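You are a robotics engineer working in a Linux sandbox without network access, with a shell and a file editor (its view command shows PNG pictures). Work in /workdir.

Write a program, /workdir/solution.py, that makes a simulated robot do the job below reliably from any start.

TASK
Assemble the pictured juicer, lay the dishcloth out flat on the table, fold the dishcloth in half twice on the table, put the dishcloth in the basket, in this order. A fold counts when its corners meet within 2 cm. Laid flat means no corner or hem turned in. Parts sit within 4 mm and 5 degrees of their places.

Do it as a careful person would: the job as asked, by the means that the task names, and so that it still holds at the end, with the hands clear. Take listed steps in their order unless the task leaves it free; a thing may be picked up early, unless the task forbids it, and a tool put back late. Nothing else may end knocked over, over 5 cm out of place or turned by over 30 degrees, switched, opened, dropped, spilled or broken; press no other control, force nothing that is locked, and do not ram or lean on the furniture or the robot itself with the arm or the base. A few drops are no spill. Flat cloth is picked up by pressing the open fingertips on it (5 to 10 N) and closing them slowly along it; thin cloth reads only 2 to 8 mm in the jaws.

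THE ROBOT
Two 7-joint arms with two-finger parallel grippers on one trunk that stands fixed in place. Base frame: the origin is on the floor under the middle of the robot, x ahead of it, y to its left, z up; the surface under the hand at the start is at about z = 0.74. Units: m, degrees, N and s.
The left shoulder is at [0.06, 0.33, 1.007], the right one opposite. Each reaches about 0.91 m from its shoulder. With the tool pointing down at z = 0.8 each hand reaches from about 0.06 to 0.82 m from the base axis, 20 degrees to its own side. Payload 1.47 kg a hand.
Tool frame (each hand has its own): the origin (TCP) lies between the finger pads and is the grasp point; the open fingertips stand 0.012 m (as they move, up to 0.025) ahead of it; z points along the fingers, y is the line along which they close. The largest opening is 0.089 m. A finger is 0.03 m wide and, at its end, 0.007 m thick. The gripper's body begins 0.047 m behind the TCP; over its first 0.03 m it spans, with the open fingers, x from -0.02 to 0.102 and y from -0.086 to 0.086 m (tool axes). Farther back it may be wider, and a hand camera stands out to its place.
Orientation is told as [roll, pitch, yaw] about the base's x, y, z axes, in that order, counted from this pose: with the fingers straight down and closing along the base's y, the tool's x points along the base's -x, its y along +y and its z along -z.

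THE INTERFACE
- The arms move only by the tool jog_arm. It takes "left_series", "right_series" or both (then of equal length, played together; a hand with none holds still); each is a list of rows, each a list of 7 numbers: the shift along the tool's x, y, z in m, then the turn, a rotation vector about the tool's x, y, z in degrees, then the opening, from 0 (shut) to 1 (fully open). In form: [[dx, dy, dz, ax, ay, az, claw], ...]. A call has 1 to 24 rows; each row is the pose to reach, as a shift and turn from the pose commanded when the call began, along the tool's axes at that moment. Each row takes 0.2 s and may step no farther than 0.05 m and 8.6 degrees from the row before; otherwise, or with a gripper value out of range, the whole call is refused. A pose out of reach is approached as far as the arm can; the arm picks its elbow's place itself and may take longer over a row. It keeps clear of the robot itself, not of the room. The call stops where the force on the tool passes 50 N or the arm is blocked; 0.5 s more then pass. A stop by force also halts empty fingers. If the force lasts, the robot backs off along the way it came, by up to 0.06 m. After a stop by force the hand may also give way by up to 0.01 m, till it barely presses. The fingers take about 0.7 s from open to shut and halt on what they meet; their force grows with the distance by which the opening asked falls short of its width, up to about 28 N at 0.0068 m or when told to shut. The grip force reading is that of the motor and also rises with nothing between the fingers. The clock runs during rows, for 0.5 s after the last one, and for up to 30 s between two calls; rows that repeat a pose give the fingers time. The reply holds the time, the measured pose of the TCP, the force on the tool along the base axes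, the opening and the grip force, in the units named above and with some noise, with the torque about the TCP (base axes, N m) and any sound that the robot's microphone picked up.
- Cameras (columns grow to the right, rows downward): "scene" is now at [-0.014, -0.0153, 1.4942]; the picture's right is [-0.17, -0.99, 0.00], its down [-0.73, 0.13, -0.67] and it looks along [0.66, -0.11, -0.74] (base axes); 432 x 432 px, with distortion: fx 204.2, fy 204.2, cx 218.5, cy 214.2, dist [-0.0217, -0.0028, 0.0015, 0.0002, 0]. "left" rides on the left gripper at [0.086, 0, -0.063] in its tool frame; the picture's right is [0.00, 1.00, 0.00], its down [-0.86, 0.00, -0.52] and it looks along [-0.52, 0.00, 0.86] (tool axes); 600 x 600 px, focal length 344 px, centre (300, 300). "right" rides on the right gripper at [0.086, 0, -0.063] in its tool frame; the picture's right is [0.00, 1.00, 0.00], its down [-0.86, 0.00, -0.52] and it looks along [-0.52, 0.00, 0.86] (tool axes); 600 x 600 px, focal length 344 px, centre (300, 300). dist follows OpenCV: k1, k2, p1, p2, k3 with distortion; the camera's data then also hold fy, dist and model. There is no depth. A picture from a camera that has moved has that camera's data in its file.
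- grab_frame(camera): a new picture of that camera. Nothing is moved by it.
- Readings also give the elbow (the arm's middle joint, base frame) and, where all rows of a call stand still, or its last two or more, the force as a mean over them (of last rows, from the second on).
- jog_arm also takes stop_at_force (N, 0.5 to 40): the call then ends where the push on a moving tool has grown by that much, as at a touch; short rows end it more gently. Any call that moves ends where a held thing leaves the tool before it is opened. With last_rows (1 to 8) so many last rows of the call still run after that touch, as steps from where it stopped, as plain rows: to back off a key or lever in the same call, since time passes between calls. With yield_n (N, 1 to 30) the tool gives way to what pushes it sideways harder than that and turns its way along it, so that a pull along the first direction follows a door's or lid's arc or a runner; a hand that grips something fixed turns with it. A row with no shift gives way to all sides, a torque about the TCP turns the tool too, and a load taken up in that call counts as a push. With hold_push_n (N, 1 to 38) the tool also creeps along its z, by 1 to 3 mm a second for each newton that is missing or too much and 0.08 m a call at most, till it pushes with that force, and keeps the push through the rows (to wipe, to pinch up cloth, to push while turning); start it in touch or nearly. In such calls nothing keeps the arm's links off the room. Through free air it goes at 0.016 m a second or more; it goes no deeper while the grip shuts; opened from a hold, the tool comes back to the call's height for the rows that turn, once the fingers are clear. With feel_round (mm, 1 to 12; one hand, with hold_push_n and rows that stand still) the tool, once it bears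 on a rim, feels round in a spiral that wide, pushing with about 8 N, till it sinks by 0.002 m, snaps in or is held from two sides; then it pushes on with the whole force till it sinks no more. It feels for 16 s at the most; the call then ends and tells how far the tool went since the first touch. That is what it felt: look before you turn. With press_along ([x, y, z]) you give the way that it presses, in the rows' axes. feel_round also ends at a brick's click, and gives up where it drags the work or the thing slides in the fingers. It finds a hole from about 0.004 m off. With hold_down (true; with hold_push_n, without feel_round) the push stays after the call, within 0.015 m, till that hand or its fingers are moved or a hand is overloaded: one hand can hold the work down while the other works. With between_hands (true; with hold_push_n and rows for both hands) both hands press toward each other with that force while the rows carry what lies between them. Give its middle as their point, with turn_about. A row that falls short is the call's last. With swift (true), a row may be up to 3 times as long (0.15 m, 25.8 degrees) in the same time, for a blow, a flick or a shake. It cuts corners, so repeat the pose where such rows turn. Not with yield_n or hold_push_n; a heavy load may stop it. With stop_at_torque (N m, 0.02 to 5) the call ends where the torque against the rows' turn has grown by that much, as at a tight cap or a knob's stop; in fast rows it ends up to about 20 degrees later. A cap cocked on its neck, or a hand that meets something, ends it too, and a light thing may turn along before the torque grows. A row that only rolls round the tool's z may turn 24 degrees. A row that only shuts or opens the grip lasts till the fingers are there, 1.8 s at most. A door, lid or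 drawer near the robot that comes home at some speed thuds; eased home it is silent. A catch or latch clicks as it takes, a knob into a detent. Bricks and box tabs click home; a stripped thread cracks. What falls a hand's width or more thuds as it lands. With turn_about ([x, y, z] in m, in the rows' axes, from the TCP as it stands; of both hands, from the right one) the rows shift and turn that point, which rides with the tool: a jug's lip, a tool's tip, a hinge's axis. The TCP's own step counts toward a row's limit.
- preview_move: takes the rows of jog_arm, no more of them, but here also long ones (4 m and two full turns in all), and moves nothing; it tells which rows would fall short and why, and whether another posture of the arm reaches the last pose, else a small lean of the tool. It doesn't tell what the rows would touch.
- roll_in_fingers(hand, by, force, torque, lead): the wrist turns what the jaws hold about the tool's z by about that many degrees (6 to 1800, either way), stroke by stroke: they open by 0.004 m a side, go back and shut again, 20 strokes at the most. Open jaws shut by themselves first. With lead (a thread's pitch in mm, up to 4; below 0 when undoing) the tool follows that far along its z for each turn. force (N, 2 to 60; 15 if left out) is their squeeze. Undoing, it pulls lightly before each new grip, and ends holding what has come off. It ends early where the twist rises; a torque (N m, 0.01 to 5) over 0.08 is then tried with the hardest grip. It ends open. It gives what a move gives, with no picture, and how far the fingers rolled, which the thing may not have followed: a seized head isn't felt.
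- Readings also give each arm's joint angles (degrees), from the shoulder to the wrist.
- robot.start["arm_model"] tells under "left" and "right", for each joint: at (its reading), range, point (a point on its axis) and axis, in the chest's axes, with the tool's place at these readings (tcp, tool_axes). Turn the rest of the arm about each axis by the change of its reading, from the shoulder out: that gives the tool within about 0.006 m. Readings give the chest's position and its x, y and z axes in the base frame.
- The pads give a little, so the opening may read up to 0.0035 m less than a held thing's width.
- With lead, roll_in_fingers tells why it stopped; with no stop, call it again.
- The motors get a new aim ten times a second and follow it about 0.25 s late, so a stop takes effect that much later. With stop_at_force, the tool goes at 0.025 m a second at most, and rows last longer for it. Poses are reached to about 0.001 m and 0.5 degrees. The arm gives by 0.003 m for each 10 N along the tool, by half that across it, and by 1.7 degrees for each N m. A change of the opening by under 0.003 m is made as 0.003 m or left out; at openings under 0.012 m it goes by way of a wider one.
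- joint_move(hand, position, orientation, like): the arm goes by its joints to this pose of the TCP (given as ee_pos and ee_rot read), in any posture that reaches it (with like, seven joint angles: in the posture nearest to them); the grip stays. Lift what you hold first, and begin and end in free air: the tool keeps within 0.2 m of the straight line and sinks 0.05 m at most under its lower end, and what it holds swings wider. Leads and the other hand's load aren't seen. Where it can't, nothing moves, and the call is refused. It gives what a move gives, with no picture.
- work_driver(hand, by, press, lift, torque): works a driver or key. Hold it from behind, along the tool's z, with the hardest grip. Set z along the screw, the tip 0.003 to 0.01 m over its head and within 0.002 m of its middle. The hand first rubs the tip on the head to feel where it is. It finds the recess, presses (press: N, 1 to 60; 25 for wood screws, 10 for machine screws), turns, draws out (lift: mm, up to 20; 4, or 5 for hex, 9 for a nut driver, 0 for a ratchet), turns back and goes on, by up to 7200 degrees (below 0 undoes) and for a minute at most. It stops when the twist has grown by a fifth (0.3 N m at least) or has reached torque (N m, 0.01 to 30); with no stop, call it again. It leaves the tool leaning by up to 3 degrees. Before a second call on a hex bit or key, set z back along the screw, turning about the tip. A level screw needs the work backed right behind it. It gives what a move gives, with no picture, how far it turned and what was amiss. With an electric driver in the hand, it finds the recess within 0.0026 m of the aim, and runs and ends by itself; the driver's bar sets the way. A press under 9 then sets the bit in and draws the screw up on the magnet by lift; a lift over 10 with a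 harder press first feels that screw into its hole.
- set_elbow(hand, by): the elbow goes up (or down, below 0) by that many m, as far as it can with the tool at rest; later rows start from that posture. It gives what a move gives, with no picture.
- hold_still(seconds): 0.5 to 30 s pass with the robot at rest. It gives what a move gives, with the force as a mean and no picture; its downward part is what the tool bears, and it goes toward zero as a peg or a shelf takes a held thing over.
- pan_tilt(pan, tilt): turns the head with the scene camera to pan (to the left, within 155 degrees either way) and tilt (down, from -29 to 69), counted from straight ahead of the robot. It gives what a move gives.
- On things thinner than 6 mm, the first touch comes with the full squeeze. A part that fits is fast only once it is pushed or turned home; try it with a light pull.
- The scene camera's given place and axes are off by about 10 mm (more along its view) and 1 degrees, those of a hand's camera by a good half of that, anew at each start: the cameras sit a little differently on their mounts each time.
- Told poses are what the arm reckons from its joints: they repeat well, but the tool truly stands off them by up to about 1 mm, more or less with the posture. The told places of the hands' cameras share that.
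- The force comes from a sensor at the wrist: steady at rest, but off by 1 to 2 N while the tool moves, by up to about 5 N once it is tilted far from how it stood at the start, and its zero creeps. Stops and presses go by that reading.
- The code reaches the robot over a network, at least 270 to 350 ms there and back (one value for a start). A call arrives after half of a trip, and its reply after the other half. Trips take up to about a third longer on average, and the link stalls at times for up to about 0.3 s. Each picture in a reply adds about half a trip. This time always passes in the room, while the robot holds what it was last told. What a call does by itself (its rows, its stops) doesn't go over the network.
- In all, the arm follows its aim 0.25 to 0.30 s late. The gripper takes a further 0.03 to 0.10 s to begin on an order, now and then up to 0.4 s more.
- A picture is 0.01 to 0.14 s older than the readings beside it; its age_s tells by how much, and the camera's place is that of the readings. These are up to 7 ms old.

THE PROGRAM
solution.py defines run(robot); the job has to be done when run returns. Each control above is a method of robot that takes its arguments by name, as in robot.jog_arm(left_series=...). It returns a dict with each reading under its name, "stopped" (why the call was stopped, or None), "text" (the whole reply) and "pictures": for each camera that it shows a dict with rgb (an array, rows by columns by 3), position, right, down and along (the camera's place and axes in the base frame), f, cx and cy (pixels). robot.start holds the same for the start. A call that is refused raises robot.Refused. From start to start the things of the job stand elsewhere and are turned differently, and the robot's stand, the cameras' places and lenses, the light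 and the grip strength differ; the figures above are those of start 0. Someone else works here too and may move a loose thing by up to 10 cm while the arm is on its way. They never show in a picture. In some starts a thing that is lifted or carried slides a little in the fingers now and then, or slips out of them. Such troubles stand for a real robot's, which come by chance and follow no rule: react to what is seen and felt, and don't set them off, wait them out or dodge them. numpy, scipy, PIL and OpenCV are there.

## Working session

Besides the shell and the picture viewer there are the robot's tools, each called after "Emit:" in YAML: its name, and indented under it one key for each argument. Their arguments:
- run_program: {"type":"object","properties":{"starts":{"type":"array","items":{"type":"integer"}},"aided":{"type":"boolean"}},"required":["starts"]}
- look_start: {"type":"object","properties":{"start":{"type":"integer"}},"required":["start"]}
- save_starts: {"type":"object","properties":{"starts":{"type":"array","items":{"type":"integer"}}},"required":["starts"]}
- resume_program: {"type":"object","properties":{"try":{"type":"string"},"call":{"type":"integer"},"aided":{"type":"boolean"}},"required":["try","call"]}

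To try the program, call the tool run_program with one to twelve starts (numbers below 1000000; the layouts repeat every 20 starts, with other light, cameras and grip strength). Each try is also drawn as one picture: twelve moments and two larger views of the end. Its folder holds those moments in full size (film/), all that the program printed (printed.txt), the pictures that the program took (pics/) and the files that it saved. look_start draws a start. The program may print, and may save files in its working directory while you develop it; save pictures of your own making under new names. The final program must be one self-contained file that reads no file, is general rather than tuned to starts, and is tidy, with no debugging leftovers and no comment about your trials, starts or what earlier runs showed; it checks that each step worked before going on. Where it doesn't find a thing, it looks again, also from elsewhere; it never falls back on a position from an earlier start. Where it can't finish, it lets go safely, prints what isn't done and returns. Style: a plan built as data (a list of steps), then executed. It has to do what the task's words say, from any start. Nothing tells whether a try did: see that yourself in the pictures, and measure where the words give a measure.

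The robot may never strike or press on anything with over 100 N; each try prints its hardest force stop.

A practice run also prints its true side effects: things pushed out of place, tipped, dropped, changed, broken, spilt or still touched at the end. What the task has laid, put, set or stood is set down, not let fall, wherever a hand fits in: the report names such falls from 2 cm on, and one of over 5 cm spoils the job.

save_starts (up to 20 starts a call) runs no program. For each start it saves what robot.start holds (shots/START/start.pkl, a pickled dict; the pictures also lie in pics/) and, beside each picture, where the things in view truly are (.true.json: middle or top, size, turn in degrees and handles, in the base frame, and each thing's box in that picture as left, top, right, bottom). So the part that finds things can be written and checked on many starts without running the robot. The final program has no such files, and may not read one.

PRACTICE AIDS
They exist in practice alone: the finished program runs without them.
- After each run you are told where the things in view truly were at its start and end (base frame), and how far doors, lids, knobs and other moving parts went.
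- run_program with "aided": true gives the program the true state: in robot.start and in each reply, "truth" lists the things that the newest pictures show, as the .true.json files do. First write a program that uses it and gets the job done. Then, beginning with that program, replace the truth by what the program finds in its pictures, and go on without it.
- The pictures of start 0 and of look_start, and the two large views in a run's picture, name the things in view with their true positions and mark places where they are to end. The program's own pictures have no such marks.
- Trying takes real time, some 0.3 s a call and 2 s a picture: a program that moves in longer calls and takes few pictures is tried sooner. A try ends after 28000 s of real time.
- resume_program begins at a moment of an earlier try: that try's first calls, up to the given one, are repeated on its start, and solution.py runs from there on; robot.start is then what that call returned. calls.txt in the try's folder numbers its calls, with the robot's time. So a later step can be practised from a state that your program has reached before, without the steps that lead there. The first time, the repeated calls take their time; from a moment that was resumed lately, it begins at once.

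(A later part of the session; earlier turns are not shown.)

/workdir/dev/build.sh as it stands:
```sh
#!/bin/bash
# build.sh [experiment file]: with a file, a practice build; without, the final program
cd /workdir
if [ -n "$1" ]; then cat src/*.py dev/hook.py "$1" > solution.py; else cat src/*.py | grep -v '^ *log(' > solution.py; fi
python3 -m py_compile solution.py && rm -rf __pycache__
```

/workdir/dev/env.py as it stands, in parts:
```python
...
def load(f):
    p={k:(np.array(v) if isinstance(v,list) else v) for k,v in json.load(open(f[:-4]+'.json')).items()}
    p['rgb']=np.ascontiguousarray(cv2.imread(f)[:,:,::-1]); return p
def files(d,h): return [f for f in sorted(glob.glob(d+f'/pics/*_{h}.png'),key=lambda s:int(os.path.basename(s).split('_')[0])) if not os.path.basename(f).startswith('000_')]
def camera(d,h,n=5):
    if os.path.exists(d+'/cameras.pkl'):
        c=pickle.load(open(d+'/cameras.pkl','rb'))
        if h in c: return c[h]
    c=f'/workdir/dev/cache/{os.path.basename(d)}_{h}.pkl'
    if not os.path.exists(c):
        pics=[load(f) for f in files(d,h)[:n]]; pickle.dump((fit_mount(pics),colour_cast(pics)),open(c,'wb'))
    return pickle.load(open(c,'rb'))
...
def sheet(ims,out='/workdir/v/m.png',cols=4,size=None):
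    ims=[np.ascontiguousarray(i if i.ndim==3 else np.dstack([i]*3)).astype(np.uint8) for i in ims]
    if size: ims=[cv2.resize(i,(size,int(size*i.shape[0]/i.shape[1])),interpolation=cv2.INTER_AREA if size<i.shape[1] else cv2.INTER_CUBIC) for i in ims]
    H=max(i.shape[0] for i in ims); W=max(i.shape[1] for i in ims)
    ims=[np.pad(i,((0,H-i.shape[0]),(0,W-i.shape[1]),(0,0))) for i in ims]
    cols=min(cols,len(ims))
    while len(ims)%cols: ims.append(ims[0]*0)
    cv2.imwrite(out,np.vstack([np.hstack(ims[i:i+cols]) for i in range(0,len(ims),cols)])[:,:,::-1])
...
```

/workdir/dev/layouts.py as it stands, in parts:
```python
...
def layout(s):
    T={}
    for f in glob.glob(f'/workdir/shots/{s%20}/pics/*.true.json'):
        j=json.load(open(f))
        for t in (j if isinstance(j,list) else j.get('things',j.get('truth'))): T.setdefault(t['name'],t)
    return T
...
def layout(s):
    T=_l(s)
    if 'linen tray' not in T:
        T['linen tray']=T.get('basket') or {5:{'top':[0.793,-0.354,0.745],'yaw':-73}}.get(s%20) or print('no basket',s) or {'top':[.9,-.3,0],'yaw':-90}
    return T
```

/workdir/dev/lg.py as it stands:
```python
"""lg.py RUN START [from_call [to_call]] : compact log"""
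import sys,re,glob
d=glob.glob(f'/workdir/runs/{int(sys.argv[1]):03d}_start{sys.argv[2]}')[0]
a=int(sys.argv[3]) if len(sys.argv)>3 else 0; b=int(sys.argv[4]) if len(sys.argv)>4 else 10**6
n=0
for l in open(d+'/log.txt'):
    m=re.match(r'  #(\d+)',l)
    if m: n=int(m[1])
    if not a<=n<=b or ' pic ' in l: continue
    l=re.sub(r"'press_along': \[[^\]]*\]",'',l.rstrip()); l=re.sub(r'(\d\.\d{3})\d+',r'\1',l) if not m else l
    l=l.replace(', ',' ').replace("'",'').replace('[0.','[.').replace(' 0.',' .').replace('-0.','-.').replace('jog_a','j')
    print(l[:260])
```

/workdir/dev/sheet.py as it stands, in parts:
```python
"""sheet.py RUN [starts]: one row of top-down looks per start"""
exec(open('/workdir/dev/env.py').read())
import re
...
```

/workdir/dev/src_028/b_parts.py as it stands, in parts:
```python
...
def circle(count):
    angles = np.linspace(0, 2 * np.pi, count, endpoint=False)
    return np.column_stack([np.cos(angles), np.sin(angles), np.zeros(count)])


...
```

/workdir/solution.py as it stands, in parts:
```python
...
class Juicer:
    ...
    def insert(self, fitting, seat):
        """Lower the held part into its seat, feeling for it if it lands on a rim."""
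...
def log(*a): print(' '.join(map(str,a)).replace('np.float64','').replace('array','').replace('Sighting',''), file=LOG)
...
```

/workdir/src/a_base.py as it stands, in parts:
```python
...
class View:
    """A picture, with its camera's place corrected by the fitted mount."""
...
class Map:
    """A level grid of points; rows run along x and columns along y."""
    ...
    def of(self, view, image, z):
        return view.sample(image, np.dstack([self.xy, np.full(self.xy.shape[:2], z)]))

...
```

```bash
cd /workdir && cat > dev/strip.py <<'E'
"""strip.py RUN START [size] [slice]: the hands' pictures in two rows"""
import sys,glob,cv2,numpy as np
d=f'/workdir/runs/{int(sys.argv[1]):03d}_start{sys.argv[2]}/pics/'; S=int(sys.argv[3]) if len(sys.argv)>3 else 190; sl=sys.argv[4] if len(sys.argv)>4 else ':'
rows=[]
for h in ('right','left'):
    F=eval(f"sorted(f for f in glob.glob(d+'*_{h}.png') if '/000_' not in f)[{sl}]")
    if F: rows.append([cv2.resize(np.clip(cv2.imread(f)[200:520,140:460]*1.5,0,255).astype(np.uint8),(S,S),interpolation=cv2.INTER_AREA) for f in F])
W=min(max(map(len,rows)),1600//S); rows=[r[i:i+W] for r in rows for i in range(0,len(r),W)]
cv2.imwrite('/workdir/v/m.png',np.vstack([np.hstack(r+[np.zeros((S,S,3),np.uint8)]*(W-len(r))) for r in rows]))
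E
python3 dev/lg.py 36 46 | cut -c1-220; python3 dev/strip.py 36 46 300 -10:
```

```text
  #179 443.7 j 16  r [.3109 -.6557 .7629] [1.3 -.2 -.5] F[.3 .1 6.4] w0.0443 STOP stopped in row 14 (right hand): the force on the tool passed its limit at 53 N (the readings are from after the stop) stops so far: 1 the 
  #180 446.3 j 9  r [.3113 -.6548 1.0524] [1.3 -.3 -.3] F[.1 -.3 .4] w0.0418  stops so far: 1 the hardest at 53 N {stops so far: 1 the hardest at 53 N}
  #181 448.8 joint 0  r [.5845 -.5689 1.0532] [1.9 .2 89.8] F[-.2 -.5 .5] w0.0418  stops so far: 1 the hardest at 53 N {stops so far: 1 the hardest at 53 N}
  #182 451.0 j 6  r [.5839 -.5689 .844] [2.1 .1 89.7] F[.0 -.2 .2] w0.0418  stops so far: 1 the hardest at 53 N {stops so far: 1 the hardest at 53 N}
below right [ .599 -.579] (([ .599 -.570]) (0.94)) (CLOTH [[.319 -.179 .756] [.325 -.545 .755] [.6 -.571 .741] [.594 -.194 .764]] .96 .764)
  #184 457.9 j 24  l [.5796 -.1401 .9781] [3.3 17.2 94.8] F[.3 .2 .1] w0.0415  stops so far: 1 the hardest at 53 N {stops so far: 1 the hardest at 53 N}
  #185 460.5 j 5  l [.5911 -.2003 .8474] [2.2 18.1 91.2] F[.0 .3 .2] w0.0415  stops so far: 1 the hardest at 53 N {stops so far: 1 the hardest at 53 N}
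below left [ .606 -.196] (([ .597 -.184]) (0.4)) (CLOTH [[.319 -.179 .756] [.325 -.545 .755] [.6 -.571 .741] [.594 -.194 .764]] .96 .764)
  #187 463.6 j 5  l [.5818 -.1913 .779] [2.1 11.9 93.8] F[.2 -.2 .2] w0.0415 r [.5843 -.5592 .7763] [2.1 .1 89.7] F[-.1 -.5 .4] w0.0418  stops so far: 1 the hardest at 53 N {stops so far: 1 the hardest at 53 N}
  #188 468.6 j 21 {hold_push_n: 8} l [.5601 -.1986 .768] [1.9 12.4 94.1] F[1.88 -.09 7.74] w0.0019 r [.5614 -.559 .7659] [1.4 .3 90.2] F[1.78 .58 7.74] w0.0025  stops so far: 1 the hardest at 53 N {stops so far: 1 the ha
closed (CLOTH [[.326 -.171 .754] [.328 -.543 .755] [.561 -.57 .742] [.561 -.205 .776]] .91 .776)
  #189 470.6 j 2  l [.5615 -.1943 .7738] [2.4 12.1 94.1] F[.1 -1.2 .4] w0.0019 r [.5624 -.5589 .7737] [1.8 .2 90.1] F[-.1 1.0 .2] w0.0025  stops so far: 1 the hardest at 53 N {stops so far: 1 the hardest at 53 N}
pinched .001 .002 (CLOTH [[.328 -.166 .754] [.33 -.538 .755] [.562 -.57 .749] [.562 -.201 .782]] .88 .782)
  #192 477.1 j 24  l [.3509 -.1877 .7747] [-.3 .6 93.6] F[.0 -4.5 1.6] w0.0019 r [.3414 -.5542 .7712] [.3 -.4 90.2] F[-.2 4.3 .7] w0.0025  stops so far: 1 the hardest at 53 N {stops so far: 1 the hardest at 53 N}
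over (CLOTH [[.316 -.167 .754] [.339 -.53 .752] [.341 -.564 .747] [.351 -.196 .781]] .43 .781)
  #195 479.4 j 3  l [.3436 -.1858 .7729] [-.3 .0 93.6] F[.1 -.2 .4] w0.0136 r [.3354 -.5558 .7713] [.1 -.2 90.2] F[-.2 -.1 .4] w0.0136  stops so far: 1 the hardest at 53 N {stops so far: 1 the hardest at 53 N}
open (CLOTH [[.313 -.166 .753] [.332 -.529 .755] [.341 -.557 .745] [.339 -.195 .776]] .44 .776)
  #198 481.7 j 3  l [.3367 -.1865 .7728] [-.3 .1 93.6] F[.3 .0 .1] w0.0279 r [.3287 -.5557 .7711] [.1 -.2 90.2] F[.0 -.2 .6] w0.0276  stops so far: 1 the hardest at 53 N {stops so far: 1 the hardest at 53 N}
open (CLOTH [[.31 -.166 .75] [.334 -.53 .756] [.341 -.557 .745] [.326 -.2 .767]] .44 .767)
  #201 484.0 j 3  l [.33 -.1867 .7726] [-.3 .0 93.6] F[.6 .0 .4] w0.0425 r [.322 -.5558 .7712] [.1 -.2 90.2] F[.2 -.2 .5] w0.0418  stops so far: 1 the hardest at 53 N {stops so far: 1 the hardest at 53 N}
open (CLOTH [[.306 -.166 .749] [.334 -.53 .756] [.341 -.557 .745] [.33 -.19 .774]] .44 .774)
  #204 486.3 j 3  l [.3178 -.1879 .7724] [-.4 .1 93.6] F[.4 -.1 .1] w0.0425 r [.3099 -.5556 .771] [.1 -.2 90.2] F[.1 -.4 .5] w0.0418  stops so far: 1 the hardest at 53 N {stops so far: 1 the hardest at 53 N}
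wipe (CLOTH [[.294 -.17 .748] [.319 -.536 .75] [.332 -.556 .745] [.319 -.192 .775]] .45 .775)
  #207 488.6 j 3  l [.3062 -.1886 .7726] [-.4 .0 93.6] F[.2 -.1 .5] w0.0425 r [.2976 -.556 .7711] [.1 -.2 90.1] F[.2 -.1 .6] w0.0418  stops so far: 1 the hardest at 53 N {stops so far: 1 the hardest at 53 N}
wipe (CLOTH [[.284 -.173 .748] [.318 -.538 .744] [.33 -.556 .743] [.307 -.193 .775]] .45 .775)
  #210 490.9 j 3  l [.2944 -.1897 .7723] [-.4 .0 93.6] F[.5 .0 .4] w0.0425 r [.2856 -.5554 .7714] [.1 -.2 90.2] F[-.3 -.3 .4] w0.0418  stops so far: 1 the hardest at 53 N {stops so far: 1 the hardest at 53 N}
wipe (CLOTH [[.27 -.175 .747] [.323 -.539 .749] [.358 -.555 .746] [.295 -.195 .774]] .45 .774)
  #213 493.6 j 5  l [.2771 -.1909 .7728] [-.4 .1 93.6] F[.2 .0 .4] w0.0425 r [.269 -.5557 .7714] [.1 -.2 90.1] F[.0 -.3 .3] w0.0418  stops so far: 1 the hardest at 53 N {stops so far: 1 the hardest at 53 N}
wipe (CLOTH [[.251 -.18 .74] [.328 -.541 .75] [.363 -.554 .746] [.277 -.196 .774]] .45 .774)
  #216 496.0 j 4  l [.2771 -.1903 .8323] [-.3 .0 93.6] F[.1 .0 -.2] w0.0425 r [.2686 -.5551 .8315] [.1 -.1 90.1] F[.0 -.1 .1] w0.0418  stops so far: 1 the hardest at 53 N {stops so far: 1 the hardest at 53 N}
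released (CLOTH [[.252 -.18 .734] [.328 -.541 .75] [.363 -.554 .746] [.252 -.21 .734]] .45 .774)
wall 123 sim 496.0
```

View /workdir/v/m.png

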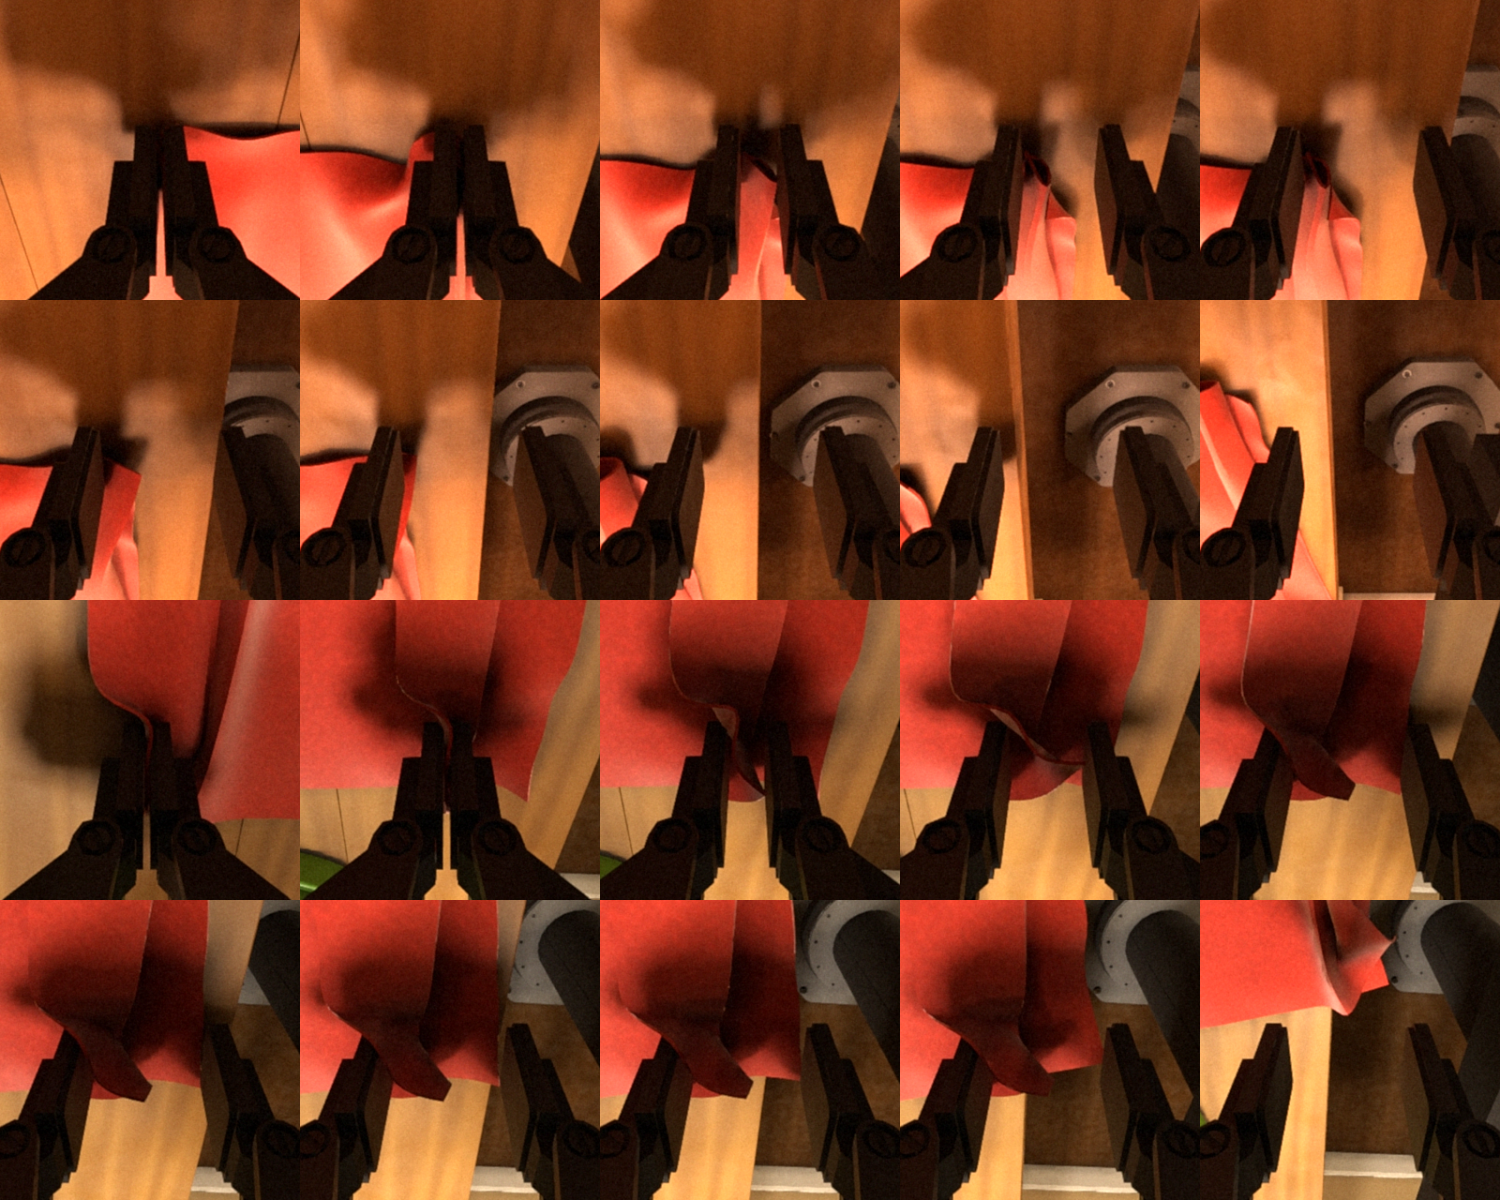

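```bash
cd /workdir && cat dev/layouts.py; python3 dev/layouts.py; tail -5 runs/035_start46/calls.txt; grep -c . runs/035_start46/calls.txt; grep -n "^11[89]\|^12[01]" runs/035_start46/calls.txt | cut -c1-150; cat dev/env.py
```

```text
import json,glob,numpy as np,pickle
def layout(s):
    T={}
    for f in glob.glob(f'/workdir/shots/{s%20}/pics/*.true.json'):
        j=json.load(open(f))
        for t in (j if isinstance(j,list) else j.get('things',j.get('truth'))): T.setdefault(t['name'],t)
    return T
_l=layout
def layout(s):
    T=_l(s)
    if 'linen tray' not in T:
        T['linen tray']=T.get('basket') or {5:{'top':[0.793,-0.354,0.745],'yaw':-73}}.get(s%20) or print('no basket',s) or {'top':[.9,-.3,0],'yaw':-90}
    return T
200 495.2 s jog_arm
201 496.3 s joint_move
202 498.4 s jog_arm
203 499.9 s jog_arm
204 502.5 s joint_move
204
118:118 288.1 s jog_arm
119:119 290.5 s jog_arm
120:120 295.4 s jog_arm
121:121 297.8 s jog_arm
import glob, json, os, pickle, sys, time
for _f in sorted(glob.glob('/workdir/src/*.py')): exec(compile(open(_f).read(),_f,'exec'))
def log(*a): pass
class SPY:
    foot=staticmethod(lambda p:None)
np.set_printoptions(precision=4,suppress=True,linewidth=170)
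def load(f):
    p={k:(np.array(v) if isinstance(v,list) else v) for k,v in json.load(open(f[:-4]+'.json')).items()}
    p['rgb']=np.ascontiguousarray(cv2.imread(f)[:,:,::-1]); return p
def files(d,h): return [f for f in sorted(glob.glob(d+f'/pics/*_{h}.png'),key=lambda s:int(os.path.basename(s).split('_')[0])) if not os.path.basename(f).startswith('000_')]
def camera(d,h,n=5):
    if os.path.exists(d+'/cameras.pkl'):
        c=pickle.load(open(d+'/cameras.pkl','rb'))
        if h in c: return c[h]
    c=f'/workdir/dev/cache/{os.path.basename(d)}_{h}.pkl'
    if not os.path.exists(c):
        pics=[load(f) for f in files(d,h)[:n]]; pickle.dump((fit_mount(pics),colour_cast(pics)),open(c,'wb'))
    return pickle.load(open(c,'rb'))
def views(d,h):
    c=camera(d,h); return [View(load(f),*c) for f in files(d,h)]
def sheet(ims,out='/workdir/v/m.png',cols=4,size=None):
    ims=[np.ascontiguousarray(i if i.ndim==3 else np.dstack([i]*3)).astype(np.uint8) for i in ims]
    if size: ims=[cv2.resize(i,(size,int(size*i.shape[0]/i.shape[1])),interpolation=cv2.INTER_AREA if size<i.shape[1] else cv2.INTER_CUBIC) for i in ims]
    H=max(i.shape[0] for i in ims); W=max(i.shape[1] for i in ims)
    ims=[np.pad(i,((0,H-i.shape[0]),(0,W-i.shape[1]),(0,0))) for i in ims]
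    cols=min(cols,len(ims))
    while len(ims)%cols: ims.append(ims[0]*0)
    cv2.imwrite(out,np.vstack([np.hstack(ims[i:i+cols]) for i in range(0,len(ims),cols)])[:,:,::-1])
NAMES={'stand':'juicer stand','cup':'juice cup','strainer':'pip strainer','sieve':'pulp sieve','lime':'lime cone','lemon':'lemon cone','dome':'dust dome','grip':'dome grip'}
def true_foot(t):
    c=np.array([*t['centre'][:2],t['foot_top_z'][0]])
    if t['name']=='juice cup': c[:2]-=0.018*toward(t['yaw'])
    return c

def truth0(d):
    T={}
    for n,tr,*_ in pickle.load(open(d+'/truth.pkl','rb')):
        for t in tr: T.setdefault(t['name'],t)
    return T
KEY={p:NAMES[p.name.split()[0]] for p in PARTS}
if os.path.exists('/workdir/v/m.png'): os.remove('/workdir/v/m.png')
def draw_outline(O,view,half=0.25,step=0.0012,truth=None,centre=None):
    g=Map(O.centre if centre is None else centre,half,step); im=np.clip(g.of(view,view.rgb,0.742)[::-1,::-1]*1.25,0,255).astype(np.uint8).copy()
    P=lambda p:tuple(int(round(v)) for v in (g.xy.shape[0]-1-(np.array(p[:2])-g.origin)/g.step)[::-1])
    for p,r in zip(O.points,O.raised): cv2.circle(im,P(p),0,(255,255,0) if r<0.004 else (0,0,255),-1)
    for c in O.corners:
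        cv2.line(im,P(c.place),P(c.place+.03*c.onward),(0,255,0),1); cv2.line(im,P(c.place),P(c.place+.03*c.backward),(255,255,255),1); cv2.putText(im,'%.2f'%c.quality,P(c.place),0,.5,(0,0,0),2)
    for i,c in enumerate(truth or []): cv2.circle(im,P(c),3,(0,255,255),1)
    return im
```

```bash
cd /workdir && cat > dev/res.sh <<'E'
#!/bin/bash
# res.sh EXPERIMENT RUN START CALL: practice build that begins from the saved state after that call (log numbering); prints the call to resume from
cd /workdir; dev/build.sh $1 && python3 - $2 $3 $4 <<'PY' >> solution.py
import sys,pickle,zlib,base64,re
d=f'runs/{int(sys.argv[1]):03d}_start{sys.argv[2]}'; S=pickle.load(open(d+'/states.pkl','rb')); n=int(sys.argv[3])
ref=sum(1 for l in open(d+'/log.txt') if (m:=re.match(r'  #(\d+) \S+ REFUSED',l)) and int(m[1])<=n)
print('STATE =',base64.b64encode(zlib.compress(pickle.dumps((n-ref,S[n])))))
print(d,'call',n-ref,file=sys.stderr)
PY
E
python3 - <<'E'
import sys; sys.path.insert(0,'dev')
from layouts import *
rows=[]
for s in range(20):
    T=layout(s); t=T.get('table top') or T.get('table'); c=t and (t.get('top') or t.get('centre')); b=T['linen tray']; bc=b.get('top') or b.get('centre'); st=T['juicer stand']['centre']
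    rows.append((round(c[0]-.4,3) if c else None,s,round(c[1]-.96,3) if c else None,'stand',st[:2],'basket',bc[:2],b['yaw']))
for r in sorted(rows,key=lambda r:r[0] or 0): print(r)
E
```

```text
no basket 1
(0.185, 0, -0.795, 'stand', [0.383, -0.042], 'basket', [0.771, -0.402], -116.0)
(0.185, 5, -0.745, 'stand', [0.329, 0.007], 'basket', [0.793, -0.354], -73.0)
(0.185, 7, -0.795, 'stand', [0.309, -0.029], 'basket', [0.698, -0.414], -78.0)
(0.185, 8, -0.695, 'stand', [0.386, 0.048], 'basket', [0.656, -0.336], -109.0)
(0.185, 9, -0.595, 'stand', [0.295, 0.149], 'basket', [0.695, -0.234], -62.0)
(0.185, 10, -0.645, 'stand', [0.317, 0.143], 'basket', [0.768, -0.276], -102.0)
(0.185, 11, -0.795, 'stand', [0.308, -0.037], 'basket', [0.706, -0.408], -86.0)
(0.185, 18, -0.745, 'stand', [0.344, 0.033], 'basket', [0.789, -0.352], -82.0)
(0.235, 4, -0.645, 'stand', [0.409, 0.132], 'basket', [0.765, -0.295], -77.0)
(0.235, 12, -0.795, 'stand', [0.337, -0.003], 'basket', [0.819, -0.398], -94.0)
(0.235, 13, -0.595, 'stand', [0.338, 0.189], 'basket', [0.777, -0.225], -116.0)
(0.235, 17, -0.645, 'stand', [0.384, 0.125], 'basket', [0.811, -0.249], -94.0)
(0.235, 19, -0.695, 'stand', [0.413, 0.077], 'basket', [0.683, -0.265], -93.0)
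(0.285, 2, -0.695, 'stand', [0.43, 0.047], 'basket', [0.742, -0.302], -81.0)
(0.285, 3, -0.745, 'stand', [0.431, 0.0], 'basket', [0.8, -0.346], -98.0)
(0.285, 6, -0.795, 'stand', [0.442, -0.045], 'basket', [0.85, -0.393], -72.0)
(0.285, 14, -0.795, 'stand', [0.407, -0.016], 'basket', [0.869, -0.412], -61.0)
(0.285, 15, -0.645, 'stand', [0.445, 0.125], 'basket', [0.882, -0.25], -74.0)
(0.335, 1, -0.645, 'stand', [0.458, 0.15], 'basket', [0.9, -0.3], -90)
(0.335, 16, -0.645, 'stand', [0.491, 0.149], 'basket', [0.838, -0.242], -81.0)
```

```bash
cd /workdir && python3 - <<'E'
exec(open('/workdir/dev/env.py').read())
ims=[]
for s,k in ((48,-2),(48,-1),(49,-2),(47,-3)):
    d=f'runs/035_start{s}'; V=View(load(files(d,'right')[k]),*camera(d,'right'))
    g=Map((0.2,-0.35),(0.2,0.36),0.001); im=np.clip((g.of(V,V.rgb,0.74)[::-1,::-1]/255.)**0.5*255,0,255).astype(np.uint8).copy()
    P=lambda x,y:(int(round(g.xy.shape[1]-1-(y-g.origin[1])/g.step)),int(round(g.xy.shape[0]-1-(x-g.origin[0])/g.step)))
    for x in (0.1,0.16,0.185):
        for y in np.arange(-.7,0,.05): cv2.circle(im,P(x,y),1,(0,255,0),-1)
    for y in np.arange(-.7,0,.1): cv2.putText(im,'%.1f'%y,P(0.02,y),0,.4,(0,255,0),1)
    ims.append(im)
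sheet(ims,cols=2)
E
```

```text
(no output)
```

View /workdir/v/m.png

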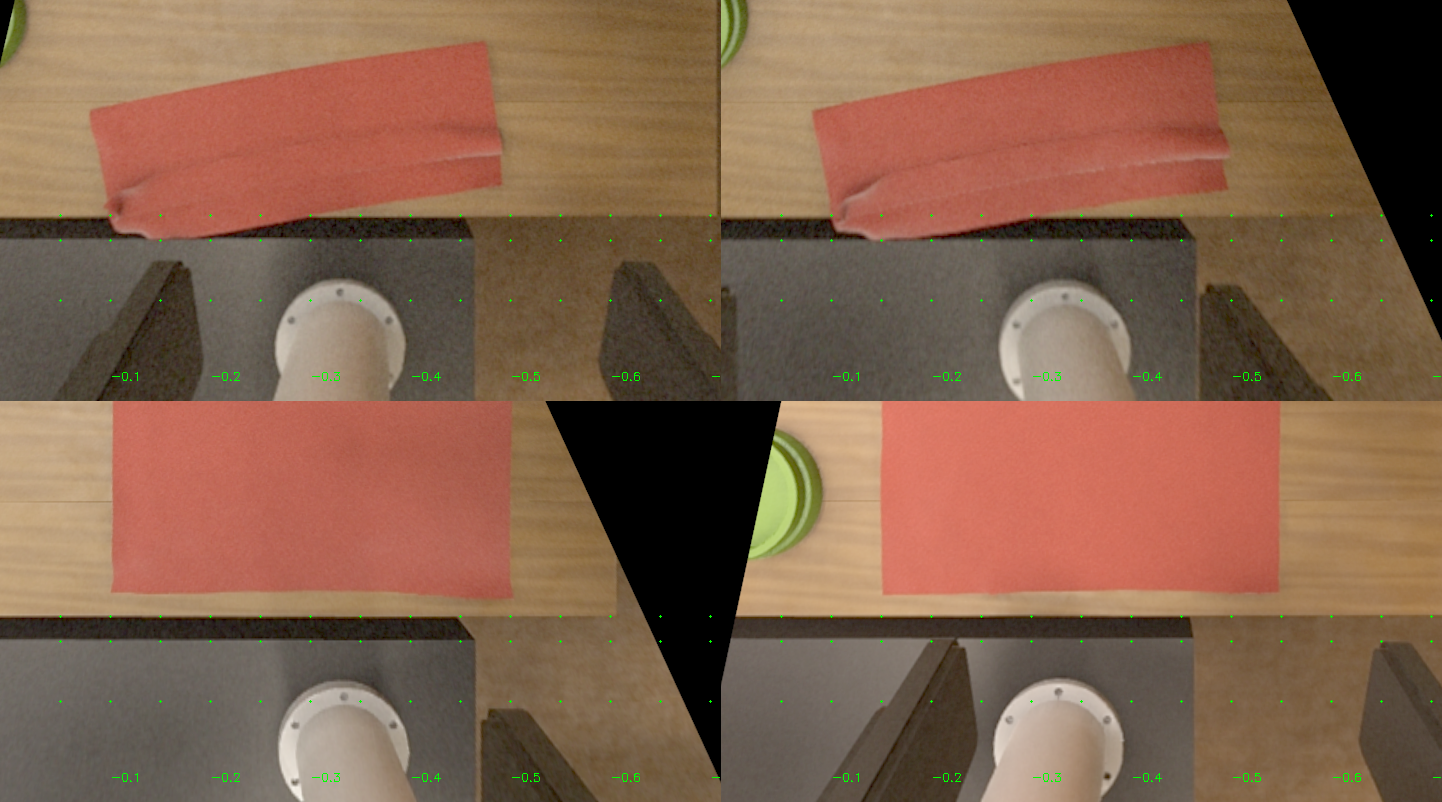

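View /workdir/runs/035_start49/film.png

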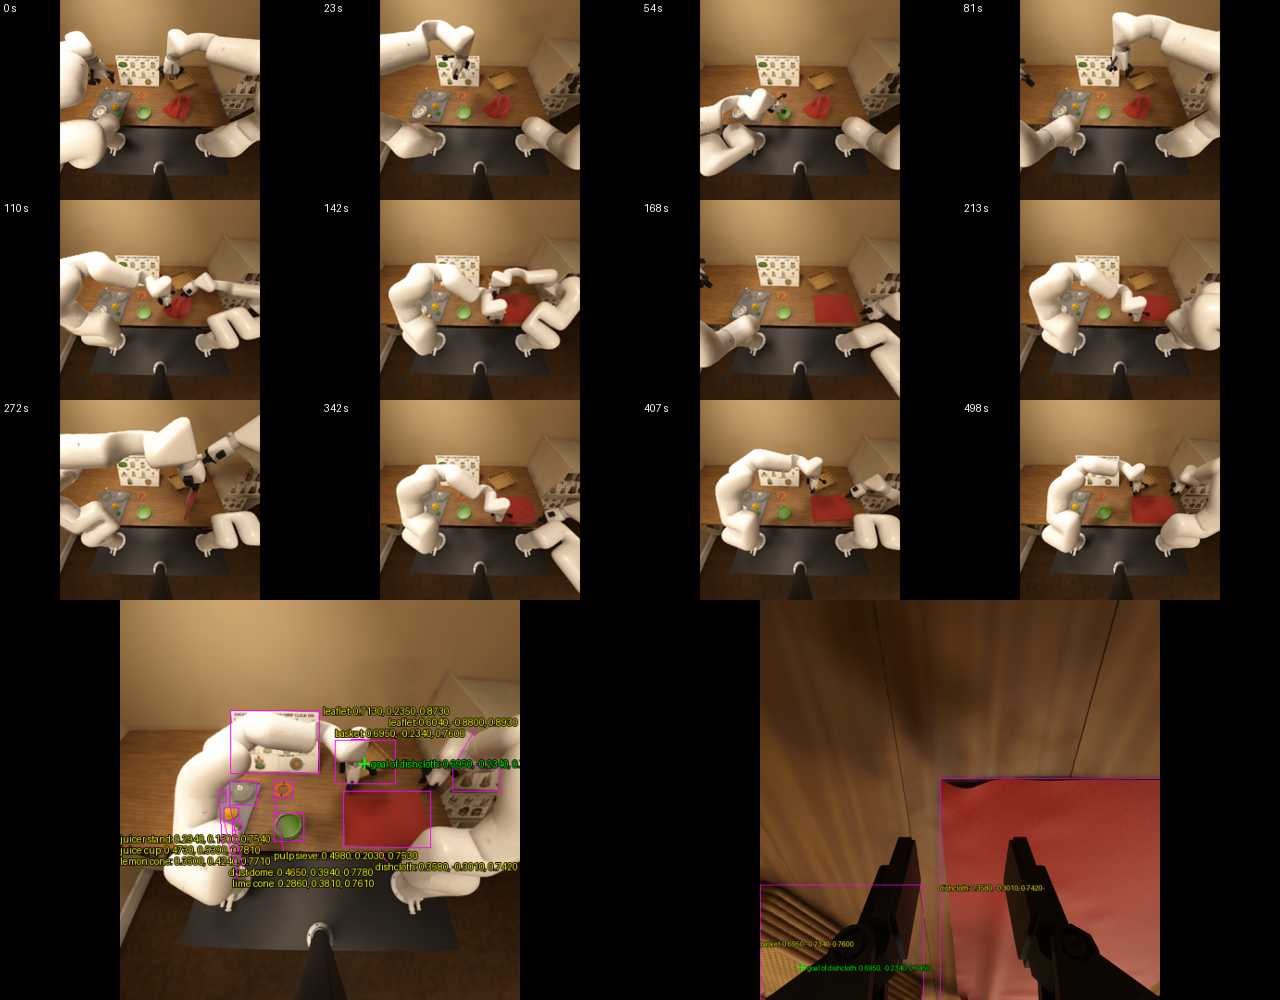

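```bash
cd /workdir && python3 dev/lg.py 35 45 96 175 | grep -v "joint\|j 3 " | cut -c1-230; python3 dev/sheet.py 35 42 45 s300 k2
```

```text
look (OUT area .115 whole 1 size .396 .299 [(0.214 -.512 .77) (0.51 -.507 .81) (0.505 -.114 .89) (0.209 -.12 .82)] (CLOTH [[.211 -.118 .748] [.215 -.509 .751] [.507 -.511 .741] [.505 -.115 .745]] 1.0 .751))
rect [-.004  .001 -.003  .002 ] -.002 .005 [(0.82) (0.77) (0.81) (0.89)]
STEP fold the dishcloth once
  #97 238.0 j 16  r [.4949 -.4968 .844] [2.2 -.1 90.0] F[.0 .0 .0] w0.0423
below right [ .51   -.507] (([ .51   -.512]) (0.83)) (CLOTH [[.211 -.118 .748] [.215 -.509 .751] [.507 -.511 .741] [.505 -.115 .745]] 1.0 .751)
  #99 240.4 j 5  r [.4947 -.5021 .7753] [2.2 -.1 90.0] F[.0 -.1 .0] w0.0423
  #100 245.5 j 21 {hold_push_n: 8} r [.4772 -.5024 .7673] [1.7 .2 89.8] F[2.07 .78 7.79] w0.0024
  #101 246.8 j 2  r [.474 -.5018 .7734] [2.2 .1 89.7] F[.2 .2 -.2] w0.0024
pinched right .002 (CLOTH [[.211 -.119 .745] [.22 -.513 .75] [.473 -.511 .747] [.507 -.118 .745]] .98 .764)
  #102 252.6 j 24  l [.4902 -.1258 .9405] [2.1 -.1 90.1] F[.0 .0 .0] w0.042
below left [ .505  -.114] (([ .506 -.117]) (0.93)) (CLOTH [[.211 -.119 .745] [.22 -.513 .75] [.473 -.511 .747] [.507 -.118 .745]] .98 .764)
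  #105 256.6 j 5  l [.4907 -.1287 .7765] [2.1 -.1 88.9] F[-.5 -.2 .4] w0.042
  #106 261.7 j 21 {hold_push_n: 8} l [.4732 -.1295 .766] [1.5 .3 89.2] F[1.54 -.27 7.9] w0.0024
  #107 263.0 j 2  l [.4704 -.1275 .7724] [1.9 -.1 89.1] F[.1 -.2 -.1] w0.0024
pinched left .002 (CLOTH [[.214 -.118 .744] [.219 -.512 .75] [.473 -.511 .747] [.471 -.12 .747]] .94 .764)
  #108 268.8 j 24  l [.2461 -.1349 .7699] [.0 .2 88.7] F[-.1 .2 .5] w0.0024 r [.2511 -.5072 .7716] [-.1 .2 89.9] F[.6 .2 .6] w0.0024
  #109 269.9 j 1  l [.2465 -.1349 .7702] [.0 .2 88.7] F[-.14 .25 .43] w0.0024 r [.251 -.5069 .7709] [.0 .2 90.0] F[.23 .2 .53] w0.0024
over (CLOTH [[.213 -.12 .744] [.216 -.512 .751] [.251 -.517 .745] [.248 -.128 .745]] .52 .762)
  #110 274.8 j 20  l [.1726 -.1336 .7703] [.0 .2 88.7] F[-.1 -.1 .1] w0.0417 r [.1778 -.5067 .7707] [-.1 .2 90.0] F[.5 .0 -.2] w0.0423
  #111 276.5 j 4  l [.1722 -.1334 .8304] [.0 .3 88.8] F[-.1 .3 .5] w0.0417 r [.1772 -.5068 .8318] [-.2 .4 90.1] F[.0 -.6 .1] w0.0423
released (CLOTH [[.203 -.122 .741] [.212 -.512 .747] [.211 -.514 .749] [.199 -.131 .749]] .52 .751)
  #112 278.1 j 8  l [.1726 -.1334 .8976] [.0 .2 88.8] F[-.3 .2 .4] w0.0417  left hand OOR: row 3 (row 3: the arm would meet the other arm; short by .022 m and .0 degrees)
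  #114 283.1 j 8  r [.1778 -.5063 1.0973] [.0 .0 90.1] F[.2 -.2 -.1] w0.0423
look (OUT area .058 whole 1 size .398 .155 [(0.212 -.516 .81) (0.359 -.516 .78) (0.346 -.119 .8) (0.196 -.128 .56)] (CLOTH [[.203 -.122 .741] [.212 -.512 .747] [.211 -.514 .749] [.199 -.131 .749]] .52 .751))
rect [-.008   .000  .000  .003 ] -.006 .006 [(0.56) (0.81) (0.78) (0.8)]
STEP fold the dishcloth again
  #120 295.4 j 12  r [.2838 -.4354 .8395] [-.1 .2 -177.7] F[.3 -.2 -.5] w0.0792
shows 267 1.0
  #122 297.6 j 4  r [.2833 -.4357 .7677] [-.1 .1 -177.8] F[.6 -.3 -.2] w0.0792
  #123 300.5 j 10 {hold_push_n: 4} r [.2836 -.4362 .7583] [-.1 .2 -177.8] F[.02 -.13 1.71] w0.0796
  #124 302.2 j 4 {hold_push_n: 4} r [.2832 -.4653 .7582] [-.1 .2 -177.8] F[-.2 1.3 3.6] w0.0801
  #125 303.5 j 2  r [.2821 -.4659 .8171] [.0 .3 -177.8] F[.5 -.1 .0] w0.0792
  #126 306.0 j 8  r [.2829 -.4658 1.0994] [.0 .2 -177.7] F[.2 -.7 -.2] w0.0792
look (OUT area .058 whole 1 size .399 .151 [(0.214 -.544 .84) (0.36 -.544 .81) (0.352 -.146 .82) (0.205 -.15 .58)] (CLOTH [[.209 -.146 .741] [.212 -.541 .746] [.212 -.543 .748] [.205 -.155 .749]] .52 .751))
  #132 315.0 j 8  r [.2787 -.1615 .8435] [7.2 .0 -179.0] F[.2 .0 -.3] w0.0423
shows 221 1.0
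  #134 317.2 j 4  r [.2793 -.1611 .776] [7.1 .1 -179.0] F[.2 -.4 .3] w0.0423
  #135 322.2 j 21 {hold_push_n: 8} r [.2817 -.18 .7669] [6.9 .4 -178.9] F[.08 1.96 7.47] w0.0092
  #136 323.5 j 2  r [.2795 -.181 .774] [7.1 .1 -179.0] F[-.1 -.2 -.1] w0.0024
pinched right .002 (CLOTH [[.214 -.162 .743] [.213 -.541 .747] [.212 -.544 .749] [.211 -.167 .745]] .48 .765)
  #137 329.2 j 24  r [.2856 -.4773 .8257] [.2 -.3 -178.6] F[.3 .0 -.6] w0.0024
  #138 331.2 j 5  r [.2866 -.4925 .7784] [-.1 -.1 -178.7] F[1.2 -.9 2.6] w0.0024
over (CLOTH [[.192 -.398 .741] [.213 -.541 .747] [.212 -.543 .749] [.249 -.444 .754]] .3 .791)
  #139 336.1 j 20  r [.2881 -.5664 .7777] [-.3 -.2 -178.8] F[.2 -.4 -.3] w0.0417
  #140 337.8 j 4  r [.2881 -.5669 .8382] [-.1 .0 -178.7] F[.5 .3 -.2] w0.0417
released (CLOTH [[.191 -.397 .741] [.213 -.541 .747] [.212 -.543 .749] [.263 -.453 .75]] .3 .788)
  #141 340.3 j 8  r [.2875 -.5665 1.0986] [-.1 .0 -178.7] F[.3 -.3 -.2] w0.0417
look (OUT area .033 whole 1 size .230 .181 [(0.213 -.543 .86) (0.36 -.543 .81) (0.359 -.349 .52) (0.202 -.313 .55) (0.176 -.388 .21)] (CLOTH [[.191 -.397 .741] [.213 -.541 .747] [.212 -.543 .749] [.263 -.453 .75]] .3 .788))
rect [ .033  -.000 -.003  .014] -.025 .004 [(0.55) (0.86) (0.81) (0.52)]
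TROUBLE the corners of the second fold do not meet
wall 709 sim 355.0
```

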